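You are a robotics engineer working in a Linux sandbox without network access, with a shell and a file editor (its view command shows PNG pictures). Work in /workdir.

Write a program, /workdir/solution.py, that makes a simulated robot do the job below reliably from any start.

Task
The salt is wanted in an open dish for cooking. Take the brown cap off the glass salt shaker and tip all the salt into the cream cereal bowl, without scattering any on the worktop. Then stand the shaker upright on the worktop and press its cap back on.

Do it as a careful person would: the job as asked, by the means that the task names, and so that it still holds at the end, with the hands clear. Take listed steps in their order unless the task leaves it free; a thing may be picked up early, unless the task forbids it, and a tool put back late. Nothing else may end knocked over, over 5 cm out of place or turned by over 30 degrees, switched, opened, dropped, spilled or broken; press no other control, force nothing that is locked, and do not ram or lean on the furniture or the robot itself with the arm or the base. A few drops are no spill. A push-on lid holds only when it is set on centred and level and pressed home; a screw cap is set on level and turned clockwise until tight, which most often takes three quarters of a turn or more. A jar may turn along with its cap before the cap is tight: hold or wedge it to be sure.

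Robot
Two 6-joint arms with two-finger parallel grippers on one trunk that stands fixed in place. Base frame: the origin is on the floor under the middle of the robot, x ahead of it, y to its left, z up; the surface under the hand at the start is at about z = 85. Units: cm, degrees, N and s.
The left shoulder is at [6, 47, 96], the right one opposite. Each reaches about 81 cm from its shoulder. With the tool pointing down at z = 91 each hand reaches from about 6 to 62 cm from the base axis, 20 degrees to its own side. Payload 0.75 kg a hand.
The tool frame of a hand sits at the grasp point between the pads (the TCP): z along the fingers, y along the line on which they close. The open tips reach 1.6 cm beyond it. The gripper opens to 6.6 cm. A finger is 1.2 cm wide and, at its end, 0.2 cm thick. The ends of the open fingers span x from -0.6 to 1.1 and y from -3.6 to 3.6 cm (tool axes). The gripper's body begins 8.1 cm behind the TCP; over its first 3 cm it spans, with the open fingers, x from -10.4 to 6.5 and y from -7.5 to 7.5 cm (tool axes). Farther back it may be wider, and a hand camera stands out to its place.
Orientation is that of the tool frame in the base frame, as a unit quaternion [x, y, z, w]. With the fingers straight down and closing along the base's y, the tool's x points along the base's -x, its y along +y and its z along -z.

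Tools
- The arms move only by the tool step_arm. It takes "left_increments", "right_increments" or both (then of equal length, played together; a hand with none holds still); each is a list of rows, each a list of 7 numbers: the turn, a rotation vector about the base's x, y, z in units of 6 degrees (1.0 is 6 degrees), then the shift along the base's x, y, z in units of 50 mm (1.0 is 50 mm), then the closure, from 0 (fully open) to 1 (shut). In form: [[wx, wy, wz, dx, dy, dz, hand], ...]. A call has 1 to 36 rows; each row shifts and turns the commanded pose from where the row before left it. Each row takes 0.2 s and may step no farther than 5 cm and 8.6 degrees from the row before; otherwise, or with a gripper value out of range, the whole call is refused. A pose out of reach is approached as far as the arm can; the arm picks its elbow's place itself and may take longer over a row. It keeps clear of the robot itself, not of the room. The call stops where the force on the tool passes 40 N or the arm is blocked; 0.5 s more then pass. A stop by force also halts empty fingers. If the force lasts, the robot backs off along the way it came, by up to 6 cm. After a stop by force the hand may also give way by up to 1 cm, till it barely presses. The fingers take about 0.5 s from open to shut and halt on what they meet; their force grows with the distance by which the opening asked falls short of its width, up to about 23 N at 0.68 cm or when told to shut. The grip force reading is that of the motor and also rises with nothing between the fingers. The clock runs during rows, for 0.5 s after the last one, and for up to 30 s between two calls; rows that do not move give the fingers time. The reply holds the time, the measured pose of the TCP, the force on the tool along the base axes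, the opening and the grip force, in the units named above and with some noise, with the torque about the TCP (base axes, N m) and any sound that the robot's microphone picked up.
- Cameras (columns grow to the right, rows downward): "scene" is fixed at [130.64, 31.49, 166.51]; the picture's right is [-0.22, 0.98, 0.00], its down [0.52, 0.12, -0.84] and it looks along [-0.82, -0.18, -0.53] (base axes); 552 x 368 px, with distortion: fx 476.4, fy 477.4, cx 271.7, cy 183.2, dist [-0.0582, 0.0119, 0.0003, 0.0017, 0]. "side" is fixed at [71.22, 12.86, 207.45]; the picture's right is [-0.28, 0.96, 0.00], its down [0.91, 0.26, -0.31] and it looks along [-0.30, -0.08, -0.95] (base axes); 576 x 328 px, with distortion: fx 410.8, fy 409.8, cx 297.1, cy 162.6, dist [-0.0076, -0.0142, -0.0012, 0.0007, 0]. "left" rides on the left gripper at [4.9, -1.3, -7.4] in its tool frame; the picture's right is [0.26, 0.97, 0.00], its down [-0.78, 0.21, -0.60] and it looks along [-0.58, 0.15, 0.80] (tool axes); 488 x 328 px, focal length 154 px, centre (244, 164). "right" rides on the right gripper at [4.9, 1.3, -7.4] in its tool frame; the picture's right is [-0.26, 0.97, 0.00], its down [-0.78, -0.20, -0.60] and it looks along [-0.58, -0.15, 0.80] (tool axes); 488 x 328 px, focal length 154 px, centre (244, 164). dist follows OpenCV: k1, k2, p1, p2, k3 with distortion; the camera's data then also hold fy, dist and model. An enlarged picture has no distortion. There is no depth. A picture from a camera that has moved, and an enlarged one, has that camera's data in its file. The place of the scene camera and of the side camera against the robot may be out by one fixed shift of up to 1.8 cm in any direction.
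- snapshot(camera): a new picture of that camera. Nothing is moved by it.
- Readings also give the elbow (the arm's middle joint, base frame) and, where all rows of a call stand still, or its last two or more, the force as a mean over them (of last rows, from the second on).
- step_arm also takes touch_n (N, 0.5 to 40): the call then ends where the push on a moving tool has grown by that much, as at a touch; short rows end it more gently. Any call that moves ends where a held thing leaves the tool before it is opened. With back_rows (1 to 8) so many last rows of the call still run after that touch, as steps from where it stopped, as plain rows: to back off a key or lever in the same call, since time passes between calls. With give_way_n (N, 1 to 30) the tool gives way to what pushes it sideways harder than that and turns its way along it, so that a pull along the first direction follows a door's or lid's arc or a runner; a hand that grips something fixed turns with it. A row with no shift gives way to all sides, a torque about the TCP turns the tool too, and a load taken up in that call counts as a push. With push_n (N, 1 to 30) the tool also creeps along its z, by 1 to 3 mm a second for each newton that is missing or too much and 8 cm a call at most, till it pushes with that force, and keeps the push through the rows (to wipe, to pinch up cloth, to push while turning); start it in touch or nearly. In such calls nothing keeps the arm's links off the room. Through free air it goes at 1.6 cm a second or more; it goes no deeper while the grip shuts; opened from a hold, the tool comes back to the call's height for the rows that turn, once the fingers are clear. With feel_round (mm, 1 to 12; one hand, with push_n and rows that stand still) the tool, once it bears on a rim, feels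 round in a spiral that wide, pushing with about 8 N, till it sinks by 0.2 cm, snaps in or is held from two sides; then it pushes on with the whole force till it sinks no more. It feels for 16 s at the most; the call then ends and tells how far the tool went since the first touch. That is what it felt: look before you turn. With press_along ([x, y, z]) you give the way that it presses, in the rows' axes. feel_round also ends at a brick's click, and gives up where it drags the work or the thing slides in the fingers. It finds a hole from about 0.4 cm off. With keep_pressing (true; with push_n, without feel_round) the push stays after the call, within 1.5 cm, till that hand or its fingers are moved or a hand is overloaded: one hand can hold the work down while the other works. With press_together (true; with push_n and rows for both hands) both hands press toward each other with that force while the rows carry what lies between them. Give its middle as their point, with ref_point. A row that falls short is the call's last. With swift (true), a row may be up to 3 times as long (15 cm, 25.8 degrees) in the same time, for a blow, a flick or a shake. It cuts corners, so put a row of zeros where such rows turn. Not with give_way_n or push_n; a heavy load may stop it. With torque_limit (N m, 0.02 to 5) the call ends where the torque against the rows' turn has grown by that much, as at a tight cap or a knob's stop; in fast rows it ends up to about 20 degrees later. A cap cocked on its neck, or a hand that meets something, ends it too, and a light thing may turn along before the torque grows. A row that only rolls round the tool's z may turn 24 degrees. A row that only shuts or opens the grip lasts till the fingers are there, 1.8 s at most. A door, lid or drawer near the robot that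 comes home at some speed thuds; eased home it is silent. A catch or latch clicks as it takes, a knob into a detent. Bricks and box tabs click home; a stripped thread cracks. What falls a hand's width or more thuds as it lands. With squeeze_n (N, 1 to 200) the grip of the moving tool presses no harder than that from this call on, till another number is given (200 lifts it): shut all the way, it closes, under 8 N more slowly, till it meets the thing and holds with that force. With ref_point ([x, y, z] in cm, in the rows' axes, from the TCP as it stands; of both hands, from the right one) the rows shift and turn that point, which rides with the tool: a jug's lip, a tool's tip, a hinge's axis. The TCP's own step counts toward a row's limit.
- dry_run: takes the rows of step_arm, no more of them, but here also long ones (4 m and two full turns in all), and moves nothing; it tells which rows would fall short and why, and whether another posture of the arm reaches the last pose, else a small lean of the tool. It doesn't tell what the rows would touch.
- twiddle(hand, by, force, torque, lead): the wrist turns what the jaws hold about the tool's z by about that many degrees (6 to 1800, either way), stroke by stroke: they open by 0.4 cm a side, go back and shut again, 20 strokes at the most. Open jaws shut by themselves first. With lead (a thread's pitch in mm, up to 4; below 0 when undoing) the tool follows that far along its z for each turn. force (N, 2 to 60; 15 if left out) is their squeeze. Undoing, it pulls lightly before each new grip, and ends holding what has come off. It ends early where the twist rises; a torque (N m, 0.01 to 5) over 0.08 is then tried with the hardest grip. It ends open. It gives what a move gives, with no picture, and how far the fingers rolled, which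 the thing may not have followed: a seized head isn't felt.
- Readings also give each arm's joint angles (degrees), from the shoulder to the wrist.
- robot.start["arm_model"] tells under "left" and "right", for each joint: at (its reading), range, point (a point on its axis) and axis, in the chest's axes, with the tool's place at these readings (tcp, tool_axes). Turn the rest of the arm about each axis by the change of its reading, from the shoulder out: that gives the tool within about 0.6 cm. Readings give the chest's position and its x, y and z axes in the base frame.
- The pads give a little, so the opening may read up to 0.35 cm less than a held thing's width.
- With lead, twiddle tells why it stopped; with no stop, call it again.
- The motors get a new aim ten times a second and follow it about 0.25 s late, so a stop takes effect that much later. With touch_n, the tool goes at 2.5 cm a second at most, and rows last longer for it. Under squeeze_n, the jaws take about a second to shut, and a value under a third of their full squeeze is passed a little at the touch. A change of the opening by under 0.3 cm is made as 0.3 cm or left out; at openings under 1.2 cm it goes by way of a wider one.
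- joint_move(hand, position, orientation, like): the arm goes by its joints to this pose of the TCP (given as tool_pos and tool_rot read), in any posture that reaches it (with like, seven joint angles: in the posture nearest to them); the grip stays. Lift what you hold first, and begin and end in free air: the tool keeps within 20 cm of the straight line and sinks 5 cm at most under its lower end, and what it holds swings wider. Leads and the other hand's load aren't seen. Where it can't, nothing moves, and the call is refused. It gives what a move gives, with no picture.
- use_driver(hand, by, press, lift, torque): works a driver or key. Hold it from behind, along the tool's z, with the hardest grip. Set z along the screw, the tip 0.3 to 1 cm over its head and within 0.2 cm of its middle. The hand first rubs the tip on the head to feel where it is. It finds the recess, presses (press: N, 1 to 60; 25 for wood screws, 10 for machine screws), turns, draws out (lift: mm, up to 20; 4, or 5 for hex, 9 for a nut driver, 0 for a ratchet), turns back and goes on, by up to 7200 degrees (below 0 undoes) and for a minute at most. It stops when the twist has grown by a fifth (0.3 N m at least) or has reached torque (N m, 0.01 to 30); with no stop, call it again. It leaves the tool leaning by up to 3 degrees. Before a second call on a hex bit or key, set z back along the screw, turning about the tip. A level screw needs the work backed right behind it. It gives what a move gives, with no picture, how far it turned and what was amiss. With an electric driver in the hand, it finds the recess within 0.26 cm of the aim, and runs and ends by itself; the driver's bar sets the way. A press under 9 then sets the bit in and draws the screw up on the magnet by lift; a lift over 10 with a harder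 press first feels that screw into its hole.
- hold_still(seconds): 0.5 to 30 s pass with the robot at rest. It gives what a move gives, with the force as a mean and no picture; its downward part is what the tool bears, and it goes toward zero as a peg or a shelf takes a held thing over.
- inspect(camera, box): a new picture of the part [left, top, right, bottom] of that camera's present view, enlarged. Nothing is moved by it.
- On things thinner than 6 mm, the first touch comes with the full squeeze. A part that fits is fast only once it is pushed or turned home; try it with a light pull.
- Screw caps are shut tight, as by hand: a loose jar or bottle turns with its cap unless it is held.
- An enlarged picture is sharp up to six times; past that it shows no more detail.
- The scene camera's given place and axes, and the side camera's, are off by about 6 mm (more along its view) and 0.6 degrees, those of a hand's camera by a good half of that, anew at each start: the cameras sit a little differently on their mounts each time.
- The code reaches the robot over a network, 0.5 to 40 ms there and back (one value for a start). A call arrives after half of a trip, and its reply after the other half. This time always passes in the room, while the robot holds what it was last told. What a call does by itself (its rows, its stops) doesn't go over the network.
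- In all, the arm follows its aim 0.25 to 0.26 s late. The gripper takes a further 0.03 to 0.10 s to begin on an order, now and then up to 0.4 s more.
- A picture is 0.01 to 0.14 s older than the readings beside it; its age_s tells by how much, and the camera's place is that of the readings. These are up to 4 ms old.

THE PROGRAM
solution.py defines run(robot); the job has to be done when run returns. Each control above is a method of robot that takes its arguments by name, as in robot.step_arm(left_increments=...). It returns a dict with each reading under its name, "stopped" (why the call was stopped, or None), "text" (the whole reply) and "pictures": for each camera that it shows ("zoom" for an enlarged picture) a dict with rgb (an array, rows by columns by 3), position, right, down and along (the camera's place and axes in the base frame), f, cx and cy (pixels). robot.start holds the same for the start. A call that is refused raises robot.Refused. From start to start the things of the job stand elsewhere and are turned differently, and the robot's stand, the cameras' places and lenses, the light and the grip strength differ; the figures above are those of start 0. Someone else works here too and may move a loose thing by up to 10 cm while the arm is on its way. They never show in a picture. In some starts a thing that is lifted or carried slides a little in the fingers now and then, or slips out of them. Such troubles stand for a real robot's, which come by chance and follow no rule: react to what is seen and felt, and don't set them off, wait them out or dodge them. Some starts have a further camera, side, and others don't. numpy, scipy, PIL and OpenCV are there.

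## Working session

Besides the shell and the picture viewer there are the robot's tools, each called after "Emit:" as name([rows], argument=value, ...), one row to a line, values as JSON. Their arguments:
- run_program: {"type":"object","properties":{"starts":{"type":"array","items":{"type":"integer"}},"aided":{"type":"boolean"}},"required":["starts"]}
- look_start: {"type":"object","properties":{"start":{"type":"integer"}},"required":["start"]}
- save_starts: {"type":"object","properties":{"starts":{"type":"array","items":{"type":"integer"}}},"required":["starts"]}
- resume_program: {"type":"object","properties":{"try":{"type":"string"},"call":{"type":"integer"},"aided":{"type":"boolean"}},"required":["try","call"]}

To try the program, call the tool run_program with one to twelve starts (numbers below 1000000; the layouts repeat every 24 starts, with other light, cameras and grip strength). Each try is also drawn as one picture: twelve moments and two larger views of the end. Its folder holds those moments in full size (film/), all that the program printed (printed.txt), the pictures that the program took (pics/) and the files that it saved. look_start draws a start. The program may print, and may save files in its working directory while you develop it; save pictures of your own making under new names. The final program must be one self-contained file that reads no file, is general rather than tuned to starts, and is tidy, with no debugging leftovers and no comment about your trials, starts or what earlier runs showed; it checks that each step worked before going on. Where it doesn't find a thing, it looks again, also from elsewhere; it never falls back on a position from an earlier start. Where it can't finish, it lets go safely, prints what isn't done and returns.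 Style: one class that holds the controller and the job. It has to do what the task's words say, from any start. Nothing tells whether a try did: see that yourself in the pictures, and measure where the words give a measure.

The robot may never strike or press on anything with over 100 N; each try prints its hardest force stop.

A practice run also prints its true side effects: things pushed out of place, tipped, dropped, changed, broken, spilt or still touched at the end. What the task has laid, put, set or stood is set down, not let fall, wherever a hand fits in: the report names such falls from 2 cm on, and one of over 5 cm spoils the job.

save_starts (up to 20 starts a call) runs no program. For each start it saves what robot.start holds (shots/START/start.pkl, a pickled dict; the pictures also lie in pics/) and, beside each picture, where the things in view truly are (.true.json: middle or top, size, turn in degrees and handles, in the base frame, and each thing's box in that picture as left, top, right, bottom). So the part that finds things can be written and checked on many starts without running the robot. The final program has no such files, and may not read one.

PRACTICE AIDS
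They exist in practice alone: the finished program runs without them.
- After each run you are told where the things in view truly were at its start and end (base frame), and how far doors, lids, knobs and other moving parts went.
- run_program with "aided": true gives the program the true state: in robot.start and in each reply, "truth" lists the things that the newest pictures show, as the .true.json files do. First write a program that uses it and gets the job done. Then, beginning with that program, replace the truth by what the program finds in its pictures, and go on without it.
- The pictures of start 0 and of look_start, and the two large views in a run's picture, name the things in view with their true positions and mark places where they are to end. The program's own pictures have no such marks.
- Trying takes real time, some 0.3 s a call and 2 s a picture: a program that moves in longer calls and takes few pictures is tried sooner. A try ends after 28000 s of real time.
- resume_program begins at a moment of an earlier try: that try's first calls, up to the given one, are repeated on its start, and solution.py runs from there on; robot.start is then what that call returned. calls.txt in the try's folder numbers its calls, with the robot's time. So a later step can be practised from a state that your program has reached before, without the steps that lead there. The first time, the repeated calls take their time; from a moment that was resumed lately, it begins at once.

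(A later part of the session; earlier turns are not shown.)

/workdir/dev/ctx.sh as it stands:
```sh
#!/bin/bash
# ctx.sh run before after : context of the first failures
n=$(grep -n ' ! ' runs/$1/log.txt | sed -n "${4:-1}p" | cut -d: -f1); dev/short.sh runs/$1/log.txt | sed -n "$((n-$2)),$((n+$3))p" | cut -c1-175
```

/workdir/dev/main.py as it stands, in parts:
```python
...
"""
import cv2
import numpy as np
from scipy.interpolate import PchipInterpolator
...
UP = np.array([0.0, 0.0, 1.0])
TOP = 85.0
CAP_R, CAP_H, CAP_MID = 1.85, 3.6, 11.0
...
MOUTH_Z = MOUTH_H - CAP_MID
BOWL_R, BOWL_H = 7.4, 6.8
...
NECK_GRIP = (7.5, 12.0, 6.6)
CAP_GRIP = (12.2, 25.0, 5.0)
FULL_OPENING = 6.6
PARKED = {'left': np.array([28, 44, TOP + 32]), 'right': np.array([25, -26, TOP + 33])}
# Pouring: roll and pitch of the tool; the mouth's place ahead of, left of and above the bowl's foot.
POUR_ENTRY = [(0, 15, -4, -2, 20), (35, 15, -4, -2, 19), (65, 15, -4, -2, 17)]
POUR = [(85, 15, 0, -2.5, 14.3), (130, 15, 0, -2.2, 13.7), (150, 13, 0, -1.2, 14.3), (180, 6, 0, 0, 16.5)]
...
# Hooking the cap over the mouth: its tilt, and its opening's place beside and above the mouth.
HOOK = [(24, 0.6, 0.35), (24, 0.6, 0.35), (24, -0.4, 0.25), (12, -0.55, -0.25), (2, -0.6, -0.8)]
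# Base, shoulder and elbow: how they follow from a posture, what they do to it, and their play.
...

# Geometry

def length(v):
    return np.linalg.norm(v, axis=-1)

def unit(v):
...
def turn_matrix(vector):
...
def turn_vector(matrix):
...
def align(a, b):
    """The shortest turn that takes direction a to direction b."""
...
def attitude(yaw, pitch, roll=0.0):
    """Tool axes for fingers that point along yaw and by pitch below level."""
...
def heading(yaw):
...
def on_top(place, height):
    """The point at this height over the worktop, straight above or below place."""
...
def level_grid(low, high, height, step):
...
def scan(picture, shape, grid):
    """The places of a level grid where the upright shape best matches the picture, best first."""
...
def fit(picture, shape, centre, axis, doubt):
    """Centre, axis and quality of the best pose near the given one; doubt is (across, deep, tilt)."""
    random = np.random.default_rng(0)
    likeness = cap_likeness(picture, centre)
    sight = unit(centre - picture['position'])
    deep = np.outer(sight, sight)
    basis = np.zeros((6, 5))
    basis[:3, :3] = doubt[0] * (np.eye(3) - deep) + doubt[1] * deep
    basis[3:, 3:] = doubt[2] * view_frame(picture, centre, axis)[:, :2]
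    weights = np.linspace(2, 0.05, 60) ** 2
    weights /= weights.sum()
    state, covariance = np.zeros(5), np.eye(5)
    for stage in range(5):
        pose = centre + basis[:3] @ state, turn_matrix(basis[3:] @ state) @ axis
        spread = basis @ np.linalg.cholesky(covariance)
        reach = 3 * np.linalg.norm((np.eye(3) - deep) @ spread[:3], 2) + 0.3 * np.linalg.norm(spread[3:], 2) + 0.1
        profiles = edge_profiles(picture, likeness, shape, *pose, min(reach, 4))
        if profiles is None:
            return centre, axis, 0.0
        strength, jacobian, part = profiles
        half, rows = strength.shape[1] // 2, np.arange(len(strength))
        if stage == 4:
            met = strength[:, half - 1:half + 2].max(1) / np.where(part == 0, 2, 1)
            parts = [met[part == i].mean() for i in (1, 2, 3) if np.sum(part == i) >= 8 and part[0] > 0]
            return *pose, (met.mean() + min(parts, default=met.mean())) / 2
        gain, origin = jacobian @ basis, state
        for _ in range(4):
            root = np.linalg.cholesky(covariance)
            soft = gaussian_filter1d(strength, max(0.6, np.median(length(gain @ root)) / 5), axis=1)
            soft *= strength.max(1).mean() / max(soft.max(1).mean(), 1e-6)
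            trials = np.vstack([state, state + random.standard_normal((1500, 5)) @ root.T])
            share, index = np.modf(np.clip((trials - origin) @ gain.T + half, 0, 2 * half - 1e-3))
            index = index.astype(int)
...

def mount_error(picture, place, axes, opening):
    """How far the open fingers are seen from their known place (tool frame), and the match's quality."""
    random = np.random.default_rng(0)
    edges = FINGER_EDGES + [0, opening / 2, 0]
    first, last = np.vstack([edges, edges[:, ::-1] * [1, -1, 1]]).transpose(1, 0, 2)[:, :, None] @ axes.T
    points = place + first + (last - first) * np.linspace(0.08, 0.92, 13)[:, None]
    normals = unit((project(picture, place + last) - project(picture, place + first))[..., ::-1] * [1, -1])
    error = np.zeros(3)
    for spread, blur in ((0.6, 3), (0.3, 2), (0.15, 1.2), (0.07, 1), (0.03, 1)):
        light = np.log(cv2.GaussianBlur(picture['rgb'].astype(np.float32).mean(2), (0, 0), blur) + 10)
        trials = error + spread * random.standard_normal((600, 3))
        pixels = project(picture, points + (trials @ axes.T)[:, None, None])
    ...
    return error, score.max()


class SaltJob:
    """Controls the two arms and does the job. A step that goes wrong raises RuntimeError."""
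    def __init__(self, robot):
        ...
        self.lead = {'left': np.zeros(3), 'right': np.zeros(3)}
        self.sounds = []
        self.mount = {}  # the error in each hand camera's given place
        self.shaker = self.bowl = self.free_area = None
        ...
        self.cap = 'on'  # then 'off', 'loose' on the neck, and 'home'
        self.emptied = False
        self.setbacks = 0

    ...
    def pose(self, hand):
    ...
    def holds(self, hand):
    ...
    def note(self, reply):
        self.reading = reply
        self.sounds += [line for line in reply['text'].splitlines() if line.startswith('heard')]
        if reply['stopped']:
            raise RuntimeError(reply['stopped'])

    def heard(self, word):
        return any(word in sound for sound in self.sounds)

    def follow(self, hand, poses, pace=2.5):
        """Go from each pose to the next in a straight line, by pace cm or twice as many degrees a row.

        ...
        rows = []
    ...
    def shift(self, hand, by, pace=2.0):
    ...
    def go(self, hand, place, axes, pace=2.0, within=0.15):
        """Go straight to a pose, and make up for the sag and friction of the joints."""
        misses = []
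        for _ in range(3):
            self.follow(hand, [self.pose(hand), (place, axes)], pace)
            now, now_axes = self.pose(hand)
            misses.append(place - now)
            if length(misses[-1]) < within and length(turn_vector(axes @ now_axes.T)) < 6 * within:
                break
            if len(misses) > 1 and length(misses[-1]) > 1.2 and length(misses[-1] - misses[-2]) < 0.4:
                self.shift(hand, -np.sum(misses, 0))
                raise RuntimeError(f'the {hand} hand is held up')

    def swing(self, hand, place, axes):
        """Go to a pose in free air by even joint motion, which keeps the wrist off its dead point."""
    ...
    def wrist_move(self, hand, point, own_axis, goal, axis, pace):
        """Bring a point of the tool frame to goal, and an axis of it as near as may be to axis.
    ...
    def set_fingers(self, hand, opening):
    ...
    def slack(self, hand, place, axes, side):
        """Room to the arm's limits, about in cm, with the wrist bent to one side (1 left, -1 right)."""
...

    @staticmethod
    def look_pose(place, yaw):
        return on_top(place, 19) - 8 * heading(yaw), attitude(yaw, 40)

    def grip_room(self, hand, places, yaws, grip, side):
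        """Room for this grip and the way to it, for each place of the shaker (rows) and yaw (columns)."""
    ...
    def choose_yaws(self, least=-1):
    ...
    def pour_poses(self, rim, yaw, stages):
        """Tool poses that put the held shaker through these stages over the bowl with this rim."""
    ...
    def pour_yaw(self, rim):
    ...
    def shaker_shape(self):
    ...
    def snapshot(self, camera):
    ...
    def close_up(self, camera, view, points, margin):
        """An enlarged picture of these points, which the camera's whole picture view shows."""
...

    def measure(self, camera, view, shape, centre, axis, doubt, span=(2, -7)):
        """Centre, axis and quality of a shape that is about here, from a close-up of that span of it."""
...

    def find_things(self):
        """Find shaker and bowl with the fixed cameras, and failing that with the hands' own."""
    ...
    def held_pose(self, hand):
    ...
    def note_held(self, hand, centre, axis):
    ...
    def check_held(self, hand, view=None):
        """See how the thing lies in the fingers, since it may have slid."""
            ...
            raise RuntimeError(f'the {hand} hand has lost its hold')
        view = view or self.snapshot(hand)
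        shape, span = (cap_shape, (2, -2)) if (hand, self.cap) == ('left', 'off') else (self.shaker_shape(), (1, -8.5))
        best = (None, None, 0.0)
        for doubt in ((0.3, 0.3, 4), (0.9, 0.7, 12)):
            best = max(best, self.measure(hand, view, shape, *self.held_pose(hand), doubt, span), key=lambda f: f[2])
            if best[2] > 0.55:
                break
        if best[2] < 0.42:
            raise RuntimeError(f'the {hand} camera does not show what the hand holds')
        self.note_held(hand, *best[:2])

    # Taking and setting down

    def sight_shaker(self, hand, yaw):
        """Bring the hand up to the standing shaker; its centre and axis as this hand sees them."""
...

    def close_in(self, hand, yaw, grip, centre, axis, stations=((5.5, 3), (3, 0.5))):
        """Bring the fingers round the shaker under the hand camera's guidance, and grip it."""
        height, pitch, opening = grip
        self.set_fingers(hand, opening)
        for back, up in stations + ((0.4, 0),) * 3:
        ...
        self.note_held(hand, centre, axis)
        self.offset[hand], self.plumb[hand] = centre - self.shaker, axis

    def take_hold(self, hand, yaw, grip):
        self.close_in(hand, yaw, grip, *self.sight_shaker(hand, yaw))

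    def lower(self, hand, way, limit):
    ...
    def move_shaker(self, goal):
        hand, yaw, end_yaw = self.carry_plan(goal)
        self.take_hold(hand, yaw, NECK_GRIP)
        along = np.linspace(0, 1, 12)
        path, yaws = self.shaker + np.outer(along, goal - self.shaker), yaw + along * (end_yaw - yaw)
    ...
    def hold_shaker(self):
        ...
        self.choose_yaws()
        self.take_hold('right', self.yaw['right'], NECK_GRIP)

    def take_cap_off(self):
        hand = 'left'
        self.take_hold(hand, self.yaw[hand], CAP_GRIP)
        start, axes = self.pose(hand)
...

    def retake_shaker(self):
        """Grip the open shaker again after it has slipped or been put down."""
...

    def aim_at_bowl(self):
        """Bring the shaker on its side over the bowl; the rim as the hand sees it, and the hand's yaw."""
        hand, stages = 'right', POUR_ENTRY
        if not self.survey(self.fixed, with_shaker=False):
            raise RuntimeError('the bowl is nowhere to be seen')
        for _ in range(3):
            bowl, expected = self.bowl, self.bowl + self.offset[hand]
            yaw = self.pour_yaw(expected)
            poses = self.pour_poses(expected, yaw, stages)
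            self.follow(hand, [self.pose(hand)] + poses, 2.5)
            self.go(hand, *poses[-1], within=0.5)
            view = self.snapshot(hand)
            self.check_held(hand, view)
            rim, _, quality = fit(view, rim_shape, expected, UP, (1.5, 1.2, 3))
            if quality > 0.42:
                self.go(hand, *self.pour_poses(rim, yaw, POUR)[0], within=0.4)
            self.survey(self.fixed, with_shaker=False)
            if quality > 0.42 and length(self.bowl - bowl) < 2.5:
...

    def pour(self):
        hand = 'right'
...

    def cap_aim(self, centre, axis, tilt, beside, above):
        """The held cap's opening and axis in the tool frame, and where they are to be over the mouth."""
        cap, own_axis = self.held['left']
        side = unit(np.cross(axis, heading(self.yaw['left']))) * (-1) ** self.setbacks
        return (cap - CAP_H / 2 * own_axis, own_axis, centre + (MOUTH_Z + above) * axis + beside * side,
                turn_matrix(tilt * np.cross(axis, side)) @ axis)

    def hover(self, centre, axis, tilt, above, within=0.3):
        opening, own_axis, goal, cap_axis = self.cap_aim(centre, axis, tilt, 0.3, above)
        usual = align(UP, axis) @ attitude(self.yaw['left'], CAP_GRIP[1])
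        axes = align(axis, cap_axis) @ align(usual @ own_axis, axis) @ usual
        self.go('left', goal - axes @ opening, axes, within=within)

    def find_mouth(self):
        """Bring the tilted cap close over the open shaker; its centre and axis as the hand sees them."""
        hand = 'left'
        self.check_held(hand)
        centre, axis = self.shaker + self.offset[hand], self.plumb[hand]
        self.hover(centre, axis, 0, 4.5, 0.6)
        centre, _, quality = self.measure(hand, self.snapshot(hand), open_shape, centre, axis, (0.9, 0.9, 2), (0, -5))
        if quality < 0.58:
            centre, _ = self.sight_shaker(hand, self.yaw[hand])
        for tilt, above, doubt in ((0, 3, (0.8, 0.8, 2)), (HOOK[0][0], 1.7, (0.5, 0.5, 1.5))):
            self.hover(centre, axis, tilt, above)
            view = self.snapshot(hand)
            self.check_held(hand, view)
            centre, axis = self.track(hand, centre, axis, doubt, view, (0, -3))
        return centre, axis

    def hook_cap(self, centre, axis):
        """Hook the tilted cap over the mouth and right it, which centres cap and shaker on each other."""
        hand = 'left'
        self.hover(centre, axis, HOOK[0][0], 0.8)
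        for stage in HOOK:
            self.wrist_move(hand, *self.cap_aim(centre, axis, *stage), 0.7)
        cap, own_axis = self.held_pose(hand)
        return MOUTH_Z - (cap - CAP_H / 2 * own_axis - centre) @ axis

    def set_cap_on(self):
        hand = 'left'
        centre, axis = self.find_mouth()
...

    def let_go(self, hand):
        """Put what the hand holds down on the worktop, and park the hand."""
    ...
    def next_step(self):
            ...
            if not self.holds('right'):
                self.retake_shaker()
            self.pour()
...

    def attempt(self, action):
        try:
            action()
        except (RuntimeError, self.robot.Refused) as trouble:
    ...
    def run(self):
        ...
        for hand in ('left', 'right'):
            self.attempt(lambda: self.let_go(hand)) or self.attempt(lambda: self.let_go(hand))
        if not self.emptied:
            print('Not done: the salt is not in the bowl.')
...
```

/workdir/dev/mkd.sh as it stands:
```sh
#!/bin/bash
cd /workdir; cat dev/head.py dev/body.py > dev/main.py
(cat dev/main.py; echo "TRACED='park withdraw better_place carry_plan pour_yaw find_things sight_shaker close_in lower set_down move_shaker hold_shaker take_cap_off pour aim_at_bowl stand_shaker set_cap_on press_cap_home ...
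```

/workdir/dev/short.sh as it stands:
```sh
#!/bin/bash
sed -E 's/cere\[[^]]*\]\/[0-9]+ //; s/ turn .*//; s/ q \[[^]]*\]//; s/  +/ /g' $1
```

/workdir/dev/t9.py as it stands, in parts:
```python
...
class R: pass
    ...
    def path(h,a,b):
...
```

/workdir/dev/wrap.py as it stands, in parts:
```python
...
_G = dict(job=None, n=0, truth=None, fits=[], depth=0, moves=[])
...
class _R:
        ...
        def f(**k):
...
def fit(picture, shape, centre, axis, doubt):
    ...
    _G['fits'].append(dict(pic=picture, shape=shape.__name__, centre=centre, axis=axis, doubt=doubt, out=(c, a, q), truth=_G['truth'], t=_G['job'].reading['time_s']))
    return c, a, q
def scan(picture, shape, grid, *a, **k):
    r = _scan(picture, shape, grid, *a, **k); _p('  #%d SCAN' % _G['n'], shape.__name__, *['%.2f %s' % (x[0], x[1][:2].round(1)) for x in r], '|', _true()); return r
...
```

View /workdir/dev/t.png

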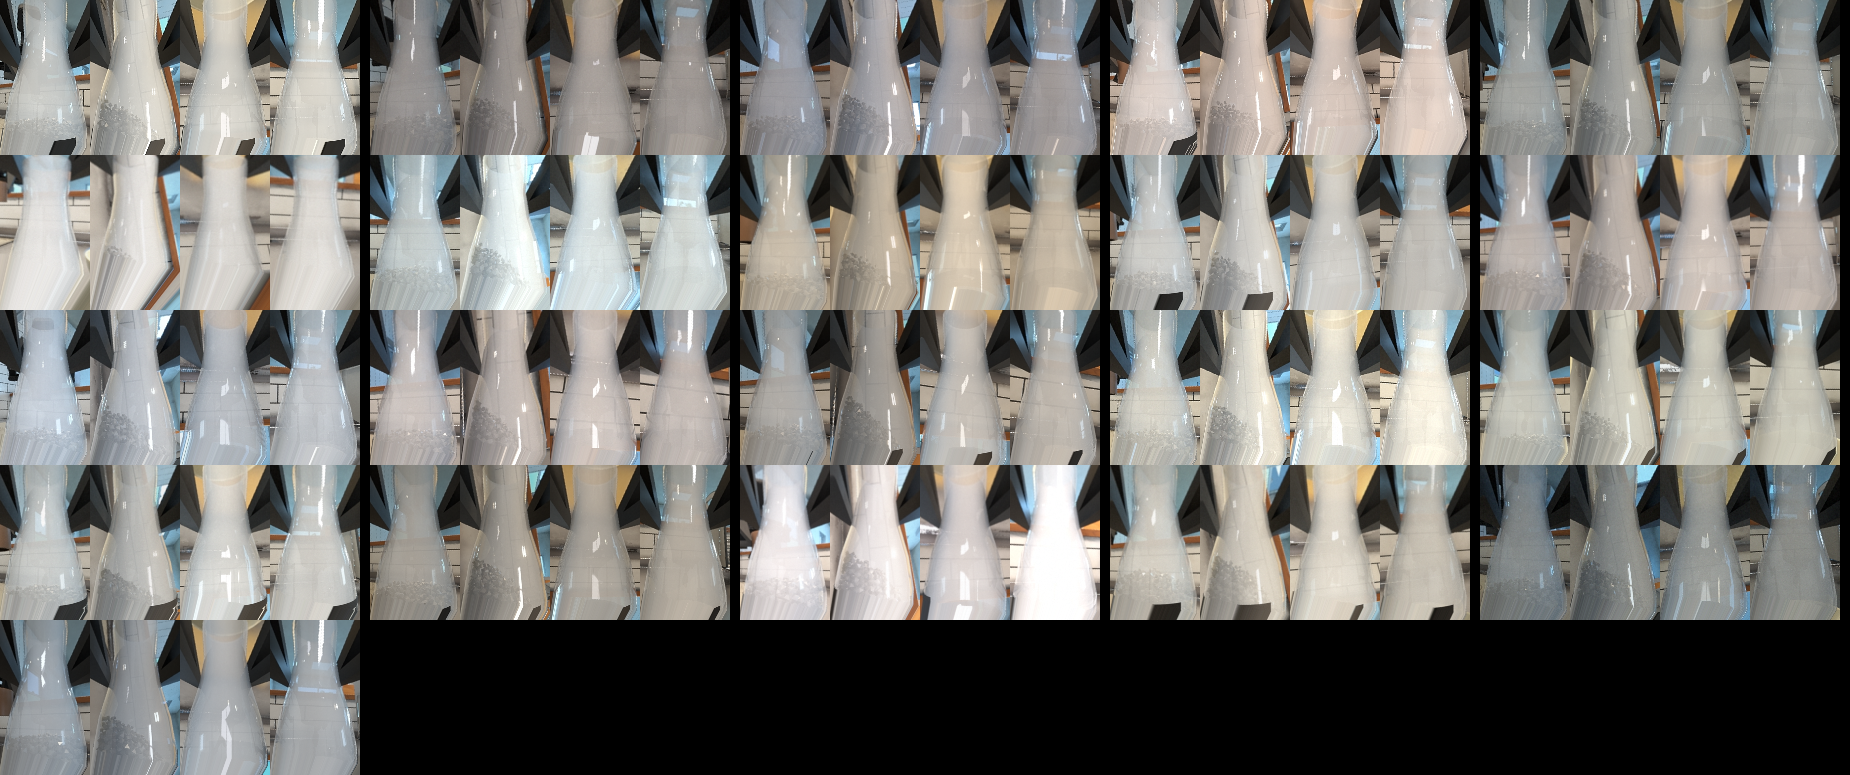

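```bash
cd /workdir; for r in 027_start22 026_start5 026_start10 026_start4 026_start6; do echo "== $r"; dev/ctx.sh $r 5 14 1 | grep -v '>' | cut -c1-150; done; grep -h "held thing\|slid\|slip" runs/02[67]*/calls.txt | head; sed -n 1,5p runs/027_start22/calls.txt
```

```text
== 027_start22
 95.0 #106 step l n=6 [ 50.29 22.57 103.27] F [-9. 0. -4.] w 3.5
 96.9 #108 FIT27 open_shape [46.64 12.16 97.3 ] [-2.7 2.4] d [ 0.23 -0.15 -0.17] q 0.68 | salt[46.7, 11.2, 91.0]/2 lid[50.2, 22.3, 101.8]/1
 96.9 #109 step r n=7 [ 46.57 12.56 102.03] F [-0. -2. -0.] w 0.0 stopped in row 7 (right hand): the held thing left the tool; the commanded pose is n
 99.6 ! pour RuntimeError('stopped in row 7 (right hand): the held thing left the tool; the commanded pose is now the measured one')
 99.6 #110 step l n=1 [ 50.11 22.35 103.17] F [-10. 2. -1.] w 3.5
 100.3 #111 step r n=5 [ 46.56 12.59 102.08] F [ 1. -1. 0.] w 5.98
 102.3 #112 step r n=6 [ 39.46 7.9 104.98] F [ 8. 18. -4.] w 5.98
 104.0 #113 step r n=30 [ 25.25 -25.97 120.13] F [-0. 1. -9.] w 5.98
 110.6 #114 step r n=2 [ 24.78 -26.27 118.1 ] F [ 8. 11. 13.] w 5.98
 111.5 #115 step r n=20 [ 39.49 7.54 101.88] F [ -9. -20. -2.] w 5.98
 116.0 #116 step r n=2 [ 39.87 8.02 103.83] F [ -5. -14. -6.] w 5.98
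== 026_start5
 50.7 #65 step l n=10 [ 47.49 25.25 104.85] F [-24. 2. -5.] w 3.57
 53.4 #67 FIT18 open_shape [31.35 11.58 96.99] [ 0.5 -0.6] d [ 0.07 0.01 -0.11] q 0.68 | salt[33.0, 10.2, 91.3]/1 lid[46.8, 24.5, 102.4]/2
 53.4 #68 step r n=7 [ 30.97 12. 101.65] F [ 0. -3. -0.] w 0.0 stopped in row 7 (right hand): the held thing left the tool; the commanded pose is now 
 55.9 ! pour RuntimeError('stopped in row 7 (right hand): the held thing left the tool; the commanded pose is now the measured one')
 55.9 #69 step l n=1 [ 47.35 25.52 104.49] F [28. -4. 2.] w 3.57
 56.6 #70 step r n=5 [ 30.97 12.01 101.67] F [-0. -2. 0.] w 6.0
 58.5 #71 step r n=7 [ 23.12 8.1 105.05] F [ 2. 20. -4.] w 6.0
 60.4 #72 step r n=27 [ 25.58 -26.16 119.76] F [ -1. 1. -10.] w 6.0
 66.3 #73 step r n=1 [ 24.89 -26.15 118.24] F [ 9. 11. 13.] w 6.0
 67.0 #74 step r n=16 [ 24.26 7.28 102.14] F [ -1. -12. -0.] w 6.0
 70.8 #75 step r n=1 [ 24.26 7.9 103.7 ] F [ 0. -5. -9.] w 6.0
== 026_start10
 46.1 #53 step l n=6 [ 45.15 26.54 102.67] F [-19. 2. -3.] w 3.54
 48.0 #55 FIT14 open_shape [36.24 19.9 96.68] [-2.8 -1.6] d [ 0.04 -0.23 -0.1 ] q 0.75 | salt[37.5, 18.5, 90.3]/1 lid[44.9, 26.2, 101.4]/2
 48.0 #56 step r n=7 [ 36.51 20.38 100.94] F [-1. 1. -1.] w 0.0 stopped in row 7 (right hand): the held thing left the tool; the commanded pose is now
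 50.4 ! pour RuntimeError('stopped in row 7 (right hand): the held thing left the tool; the commanded pose is now the measured one')
 50.4 #57 step l n=1 [ 44.92 26.36 102.98] F [ 5. 0. -5.] w 3.54
 51.1 #58 step r n=5 [ 36.53 20.4 100.97] F [ 2. 2. -1.] w 6.04
 53.0 #59 step r n=7 [ 30.58 14.07 105.13] F [ 6. 18. -4.] w 6.04
 55.0 #60 step r n=32 [ 25.5 -26.07 120.21] F [-0. 1. -8.] w 6.04
 61.9 #61 step r n=2 [ 24.75 -26.13 118.16] F [ 8. 10. 12.] w 6.04
 62.8 #62 step r n=20 [ 30.51 13.77 101.69] F [ -5. -21. -3.] w 6.04
 67.3 #63 step r n=2 [ 31.05 14.3 103.86] F [ -3. -12. -7.] w 6.04
== 026_start4
 27.1 #35 step l n=6 [45.34 9.76 97.17] F [ 11. -15. -9.] w 3.46
 28.9 #36 step l n=1 [45.29 9.99 96.96] F [-1. -2. 7.] w 3.46
 29.7 #37 step l n=1 [45.49 9.8 96.87] F [-5. 12. 11.] w 3.43
 30.4 #39 FIT9 capped_shape [ 45.94 10.47 100.15] [-5.3 -1. ] d [ 0.31 0.42 -0.23] q 0.19 | salt[46.1, 9.8, 90.3]/2 lid[45.9, 9.9, 96.1]/2
 30.4 #40 FIT10 capped_shape [46.09 10.85 99.13] [-19.8 3.6] d [ 0.46 0.8 -1.24] q 0.21 | salt[46.1, 9.8, 90.3]/2 lid[45.9, 9.9, 96.1]/2
 30.4 ! set_down RuntimeError('the left camera does not show what the hand holds')
 30.4 ! move_shaker RuntimeError('the left camera does not show what the hand holds')
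 30.4 ! hold_shaker RuntimeError('the left camera does not show what the hand holds')
 30.4 #41 step l n=2 [45.6 9.73 96.83] F [ 2. 2. 16.] w 3.43
 31.6 #42 step l n=2 [45.64 9.76 96.8 ] F [-2. 7. 20.] w 3.43
 32.5 #43 step l n=2 [45.69 9.71 96.74] F [ 0. 6. 22.] w 3.43
 33.4 #44 step l n=1 [45.66 9.74 96.75] F [ 8. -12. 2.] w 3.43
 34.2 #45 step l n=5 [45.53 9.9 96.3 ] F [ 3. -5. 1.] w 6.02
 35.9 #46 step l n=8 [ 36.53 10.11 104.38] F [ 1. 1. -9.] w 6.02
 38.0 #47 step l n=33 [ 28.33 44.16 118.4 ] F [ 1. -1. -9.] w 6.02
== 026_start6
 25.9 #41 FIT12 capped_shape [43.59 -3.24 99.15] [ 0.7 -1.6] d [ 0.12 -0.04 0.04] q 0.66 | salt[44.0, -2.8, 93.7]/0 lid[44.1, -2.8, 99.6]/0
 25.9 #42 step l n=5 [39.9 5.08 96.83] F [ 14. -10. -8.] w 3.51
 28.0 #43 step l n=1 [39.75 5.12 96.84] F [12. -6. 8.] w 3.5
 28.7 #44 step l n=2 [39.69 5.05 97.99] F [ -1. 0. -11.] w 3.5
 29.6 ! set_down RuntimeError('the left hand is held up')
 29.6 ! move_shaker RuntimeError('the left hand is held up')
 29.6 ! hold_shaker RuntimeError('the left hand is held up')
 29.6 #45 step l n=2 [39.62 5.19 97.75] F [ 4. -2. 3.] w 3.5
 30.6 #46 step l n=2 [39.64 5.22 97.55] F [ 4. -1. 5.] w 3.5
 31.5 #47 step l n=2 [39.6 5.24 96.84] F [-1. 0. 5.] w 3.5
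 32.4 #48 step l n=2 [39.66 5.22 96.82] F [-2. -0. 8.] w 3.5
 33.3 #49 step l n=2 [39.76 5.18 96.81] F [-4. 2. 12.] w 3.5
 34.2 #50 step l n=1 [39.77 5.13 96.82] F [-2. 2. -8.] w 3.5
 35.0 #51 step l n=5 [39.73 5.15 96.77] F [-0. 1. -0.] w 6.0
 37.5 #52 step l n=8 [ 40.85 13.77 105.96] F [ -2. -2. -10.] w 6.0
1 0.1 s snapshot
2 3.3 s step_arm
3 4.0 s step_arm
4 4.0 s snapshot
5 6.4 s step_arm
```

```bash
cd /workdir/dev && python3 - <<'E'
s=open('body.py').read()
def rep(old,new,cnt=1):
    global s
    assert s.count(old)==cnt,(old,s.count(old))
    s=s.replace(old,new)
def between(a,b,new):
    global s
    i=s.index(a); j=s.index(b,i); s=s[:i]+new+s[j:]
rep("        self.sounds = []\n","")
rep("""        self.emptied = False
""","""        self.snapped = True  # the cap pops as it comes off and snaps as it goes home
        self.emptied = False
        self.hooks_missed = 0
""")
between("        self.sounds += [line","        if reply['stopped']","""        for line in reply['text'].splitlines():
            if line.startswith('heard') and ('pop' in line or 'snap' in line):
                self.snapped = line.rfind('snap') > line.rfind('pop')
""")
between("    def heard(self","    def follow(","")
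between("        misses = []\n","    def swing(","""        misses = []
        for _ in range(3):
            self.follow(hand, [self.pose(hand), (place, axes)], pace)
            now, now_axes = self.pose(hand)
            misses.append(place - now)
            if length(misses[-1]) < within and length(turn_vector(axes @ now_axes.T)) < 6 * within:
                break
            if len(misses) > 1 and length(np.sum(misses, 0)) > 4 and length(misses[-1] - misses[-2]) < 0.4:
                self.shift(hand, -np.sum(misses[1:], 0))
                raise RuntimeError(f'the {hand} hand is held up')

""")
between("    @staticmethod\n    def look_pose","    def grip_room","""    @staticmethod
    def look_pose(place, yaw, height=19):
        return on_top(place, height) - 8 * heading(yaw), attitude(yaw, 40)

""")
between("    def measure(self","    def find_things","""    def measure(self, camera, view, shape, centre, axis, doubt, span):
        \"\"\"The match of a shape that is about here, from a close-up of that span of its axis.\"\"\"
        picture = self.close_up(camera, view, [centre + s * axis for s in span], 1.8 + doubt[0])
        return fit(picture, shape, centre, axis, doubt)

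    def search(self, hand, view, shape, centre, axis, doubt, span):
        \"\"\"Like measure, but look all round the given place if the shape is not clearly there.\"\"\"
        match = self.measure(hand, view, shape, centre, axis, doubt, span)
        if match.quality < CLEAR:
            wide = self.close_up(hand, view, [centre + s * axis for s in span], 5)
            ring = heading(np.arange(0, 360, 45))[:, :2] @ [wide['right'], wide['down']]
            rough = best_of(fit(wide, shape, start, axis, (0.8, 0.9, 7)) for start in [centre, *(centre + 2.2 * ring)])
            match = best_of([match, self.measure(hand, view, shape, rough.centre, rough.axis, (0.3, 0.5, 3), span)])
        return match

    def sightings(self, camera, view):
        \"\"\"Merit and place of what may be the closed shaker in this view of the worktop.\"\"\"
        doubt = (0.3, 0.3, 1.5) if camera in self.fixed else (0.4, 1.5, 4)
        places, found = scan(view, capped_shape, level_grid(*WORK_AREA, CAP_MID, 0.3)), []
        for score, place in places:
            if score > max(0.2, 0.65 * places[0][0]) and all(merit < 0.25 for merit, _ in found):
                centre, _, quality = self.measure(camera, view, capped_shape, place, UP, doubt, (2, -10))
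                found.append((score * quality * min(quality / 0.5, 1), centre))
        return found

    def sight_bowl(self, camera, view):
        \"\"\"The rim's middle in this view, or None. Where the bowl was, a partly hidden rim will do.\"\"\"
        for score, rim in scan(view, rim_shape, level_grid(*WORK_AREA, BOWL_H, 0.35)):
            unmoved = self.bowl is not None and length(rim - self.offset.get(camera, 0) - self.bowl) < 3
            if score > (0.4 if unmoved else 0.58):
                return rim
        return None

    def survey(self, cameras, with_shaker=True):
        \"\"\"Look for the bowl and the shaker, note their places, and tell whether they were seen.\"\"\"
        rims, votes = [], []
        for camera in cameras:
            view = self.snapshot(camera)
            rim = self.sight_bowl(camera, view)
            if rim is not None:
                if camera not in self.offset and not (rims and length(rim - rims[0]) > 6):
                    self.offset[camera] = rim - rims[0] if rims else np.zeros(3)
                rims.append(on_top(rim - self.offset.get(camera, 0), BOWL_H))
            if with_shaker:
                votes += [(merit, on_top(centre - self.offset.get(camera, 0), CAP_MID))
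                          for merit, centre in self.sightings(camera, view)]
        if rims:
            self.bowl = rims[0]
        support = [sum(merit for merit, other in votes if length(other - place) < 4) for _, place in votes]
        seen = max(support, default=0) > 0.14
        if seen:
            self.shaker = votes[np.argmax(support)][1]
        return bool(rims) and (seen or not with_shaker)

""")
between("        view = view or self.snapshot(hand)\n        shape, span","    # Taking and setting","""        shape, span = (cap_shape, (2, -2)) if (hand, self.cap) == ('left', 'off') else (self.shaker_shape(), (1, -8.5))
        match = self.search(hand, view or self.snapshot(hand), shape, *self.held_pose(hand), (0.3, 0.3, 4), span)
        if match.quality < FAIR:
            raise RuntimeError(f'the {hand} camera does not show what the hand holds')
        self.note_held(hand, match.centre, match.axis)

    def note_shaker(self, hand, centre, axis):
        \"\"\"While the shaker is closed the fixed cameras tell its common place; later the hands do.\"\"\"
        if self.cap != 'on':
            self.shaker = on_top(centre - self.offset[hand], CAP_MID)
        self.offset[hand], self.plumb[hand] = centre - self.shaker, axis

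""")
between("    def sight_shaker(","    def close_in(","""    def sight_shaker(self, hand):
        \"\"\"Bring the hand up to the standing shaker; its centre and axis as this hand sees them.\"\"\"
        expected, shape = self.shaker + self.offset[hand], self.shaker_shape()
        height = 21.5 if self.holds(hand) else 19
        self.swing(hand, *self.look_pose(expected, self.yaw[hand] + 8 * (self.setbacks % 2), height))
        view = self.snapshot(hand)
        match = self.search(hand, view, shape, expected, self.plumb[hand], (0.9, 1.2, 4), (2, -10))
        if match.quality < CLEAR:
            grids = [level_grid(expected - 13, expected + 13, expected[2] - TOP + rise, 0.3) for rise in (-2, 0, 2)]
            places = sorted((found for grid in grids for found in scan(view, shape, grid)), key=lambda f: -f[0])
            other = best_of(self.measure(hand, view, shape, place, UP, (0.5, 1.5, 4), (2, -10)) for _, place in places[:5])
            if other.quality > CLEAR:
                match = other
        if match.quality < FAIR:
            raise RuntimeError(f'the {hand} camera does not show the shaker')
        moved = length((match.centre - expected)[:2])
        if self.cap == 'on' and not self.holds('right'):
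            before = np.array([self.shaker, self.bowl])
            self.survey(self.fixed)
            if length(np.array([self.shaker, self.bowl]) - before).max() > 3 or moved > 7:
                raise RuntimeError('the shaker or the bowl has been moved')
        elif self.cap != 'on' and moved > 3.5:
            self.note_shaker(hand, match.centre, match.axis)
            self.choose_yaws(-5)
        return match.centre, match.axis

    def track(self, hand, centre, axis, doubt, view=None, span=(2, -7)):
        \"\"\"The standing shaker's centre and axis as this hand sees them now.\"\"\"
        match = self.search(hand, view or self.snapshot(hand), self.shaker_shape(), centre, axis, doubt, span)
        if match.quality < FAIR:
            raise RuntimeError('the shaker is no longer where it was seen')
        return match.centre, unit(axis + match.axis)

""")
rep("def close_in(self, hand, yaw, grip,","def close_in(self, hand, grip,")
rep("""        height, pitch, opening = grip
        self.set_fingers(hand, opening)""","""        (height, pitch, opening), yaw = grip, self.yaw[hand]
        self.set_fingers(hand, opening)""")
rep("""        self.offset[hand], self.plumb[hand] = centre - self.shaker, axis

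    def take_hold(self, hand, yaw, grip):
        self.close_in(hand, yaw, grip, *self.sight_shaker(hand, yaw))
""","""        self.note_shaker(hand, centre, axis)

    def take_hold(self, hand, grip):
        self.close_in(hand, grip, *self.sight_shaker(hand))
""")
rep("""        self.take_hold(hand, yaw, NECK_GRIP)
""","""        self.yaw[hand] = yaw
        self.take_hold(hand, NECK_GRIP)
""")
rep("self.take_hold('right', self.yaw['right'], NECK_GRIP)","self.take_hold('right', NECK_GRIP)")
rep("self.take_hold(hand, self.yaw[hand], CAP_GRIP)","self.take_hold(hand, CAP_GRIP)",2)
between("    def retake_shaker","    def pour(self)","""    def aim_at_bowl(self):
        \"\"\"Bring the shaker on its side over the bowl, and give the poses for tipping it and for going back.\"\"\"
        hand, stages = 'right', POUR_ENTRY
        for _ in range(3):
            if not self.survey(self.fixed, with_shaker=False):
                raise RuntimeError('the bowl is nowhere to be seen')
            rim = self.bowl + self.offset[hand]
            yaw = self.pour_yaw(rim)
            self.follow(hand, [self.pose(hand)] + self.pour_poses(rim, yaw, stages), 2.5)
            self.check_held(hand)
            self.go(hand, *self.pour_poses(rim, yaw, POUR)[0], within=0.4)
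            if self.survey(self.fixed, with_shaker=False) and length(self.bowl + self.offset[hand] - rim) < 2:
                return rim, yaw
            stages = POUR_ENTRY[-1:]
        raise RuntimeError('the bowl is not under the hand')

""")
rep("and give the poses for tipping it and for going back.","and tell the rim's place and the hand's yaw.")
rep("""                self.retake_shaker()""","""                self.take_hold('right', NECK_GRIP)""")
between("    def cap_aim(","    def let_go(","""    def cap_aim(self, centre, axis, tilt, beside, above):
        \"\"\"The held cap's opening and axis in the tool frame, and where they are to be over the mouth.\"\"\"
        cap, own_axis = self.held['left']
        side = unit(np.cross(axis, heading(self.yaw['left'])))
        return (cap - CAP_H / 2 * own_axis, own_axis, centre + (MOUTH_Z + above) * axis + beside * side,
                turn_matrix(tilt * np.cross(axis, side)) @ axis)

    def hover_pose(self, centre, axis, tilt, above):
        opening, own_axis, goal, cap_axis = self.cap_aim(centre, axis, tilt, 0.3 * np.sign(tilt), above)
        usual = align(UP, axis) @ attitude(self.yaw['left'], CAP_GRIP[1])
        axes = align(axis, cap_axis) @ align(usual @ own_axis, axis) @ usual
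        return goal - axes @ opening, axes

    def set_cap_on(self):
        \"\"\"Hook the tilted cap over the mouth and right it while drawing it along, which centres both.\"\"\"
        hand = 'left'
        self.check_held(hand)
        centre, axis = self.sight_shaker(hand)
        axis = unit(axis + self.plumb[hand])
        sides = sorted((1, -1), key=lambda s: -self.slack(hand, *self.hover_pose(centre, axis, s * HOOK[0][0], 0), -1))
        side = sides[self.hooks_missed // 2 % 2]
        for tilt, above, doubt in ((0, 3.2, (0.9, 0.9, 2)), (side * HOOK[0][0], 1.7, (0.5, 0.5, 1.5))):
            self.go(hand, *self.hover_pose(centre, axis, tilt, above), within=0.35)
            view = self.snapshot(hand)
            self.check_held(hand, view)
            centre, axis = self.track(hand, centre, axis, doubt, view, (0, -3))
        self.go(hand, *self.hover_pose(centre, axis, side * HOOK[0][0], 1.0), within=0.6)
        for tilt, beside, above in HOOK:
            self.wrist_move(hand, *self.cap_aim(centre, axis, side * tilt, side * beside, above), 0.7)
        cap, own_axis = self.held_pose(hand)
        depth = MOUTH_Z - (cap - CAP_H / 2 * own_axis - centre) @ axis
        self.note_shaker(hand, cap + (depth - MOUTH_Z - CAP_H / 2) * axis, axis)
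        if depth < 0.45:
            self.hooks_missed += 1
            raise RuntimeError('the cap has caught on the rim')
        self.set_fingers(hand, CAP_GRIP[2])
        self.cap = 'loose'

    def press_cap_home(self):
        hand = 'left'
        centre = self.shaker + self.offset[hand]
        if length(self.pose(hand)[0] - centre) < 4:
            self.close_in(hand, CAP_GRIP, *self.track(hand, centre, self.plumb[hand], (0.5, 0.5, 2)), ())
        else:
            self.take_hold(hand, CAP_GRIP)
        (start, axes), (centre, axis) = self.pose(hand), self.held_pose(hand)
        pushed = sunk = 0.0
        while not self.snapped and sunk < 0.9 and pushed - sunk < 6:
            self.follow(hand, [self.pose(hand), (start - (sunk + 0.5) * axis, axes)], 0.3)
            pushed, sunk = pushed + 0.5, (start - self.pose(hand)[0]) @ axis
        self.shift(hand, 0.7 * (pushed - sunk) * axis, 0.6)
        if not self.snapped:
            self.cap = 'off'
            raise RuntimeError('the cap has not snapped home')
        self.set_fingers(hand, 6.0)
        self.track(hand, centre, axis, (0.4, 0.4, 2))
        self.cap = 'home'

""")
rep("""            self.attempt(lambda: self.let_go(hand)) or self.attempt(lambda: self.let_go(hand))
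""","""            for _ in range(2):
                if self.attempt(self.let_go, hand):
                    break
""")
rep("""    def attempt(self, action):
        try:
            action()""","""    def attempt(self, action, *arguments):
        try:
            action(*arguments)""")
open('body.py','w').write(s)
s=open('head.py').read()
rep('''"""
import cv2''','''"""
from collections import namedtuple

import cv2''')
rep("HOOK = [(24, 0.6, 0.35), (24, 0.6, 0.35), (24, -0.4, 0.25), (12, -0.55, -0.25), (2, -0.6, -0.8)]","HOOK = [(24, 0.6, 0.35), (24, 0.6, 0.35), (24, -0.2, 0.25), (14, -0.5, -0.05), (7, -0.8, -0.25), (2, -1.0, -0.8)]")
rep("FULL_OPENING = 6.6\n","FULL_OPENING = 6.6\nWORK_AREA = (24, -48), (80, 38)\nFAIR, CLEAR = 0.46, 0.54  # the quality of an outline's match\n")
rep("\n\n# Geometry\n","\nMatch = namedtuple('Match', 'centre axis quality')\n\n\n# Geometry\n")
rep("            return centre, axis, 0.0","            return Match(centre, axis, 0.0)")
rep("            return *pose, (met.mean() + min(parts, default=met.mean())) / 2","            return Match(*pose, (met.mean() + min(parts, default=met.mean())) / 2)")
rep('''"""Centre, axis and quality of the best pose near the given one; doubt''','''"""The best match of the shape near the given pose; doubt''')
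rep("def mount_error(","def best_of(matches):\n    return max(matches, key=lambda match: match.quality)\n\n\ndef mount_error(")
open('head.py','w').write(s)
s=open('wrap.py').read()
rep("    return c, a, q\n","    return Match(c, a, q)\n")
open('wrap.py','w').write(s)
E
cat > e11.py <<'E'
def _bowl(self, tag):
    for cam in self.fixed:
        view = self.snapshot(cam); c = self.bowl + self.offset.get(cam, 0)
        p = self.close_up(cam, view, [c, c - BOWL_H * UP], 8)
        _G.setdefault('bowls', []).append(dict(tag=tag, cam=cam, pic=p, rim=c))
    _pk.dump(_G['bowls'], open('bowls.pkl', 'wb'))
_pour, _sco = SaltJob.pour, SaltJob.set_cap_on
def pour_(self): _bowl(self, 'before'); _pour(self)
def sco_(self): _bowl(self, 'after'); _sco(self)
SaltJob.pour, SaltJob.set_cap_on = pour_, sco_
E
./mkd.sh e11; cd ..; python3 -m pyflakes dev/main.py 2>&1 | head; python3 -c "import sys; sys.path.insert(0,'dev'); import main"; grep -h "heard" runs/027_start3/log.txt | cut -c100-
```

```text
python3.13: No module named pyflakes
1. -9.] w 3.52 heard: pop
4.] w 3.52 heard: snap
```

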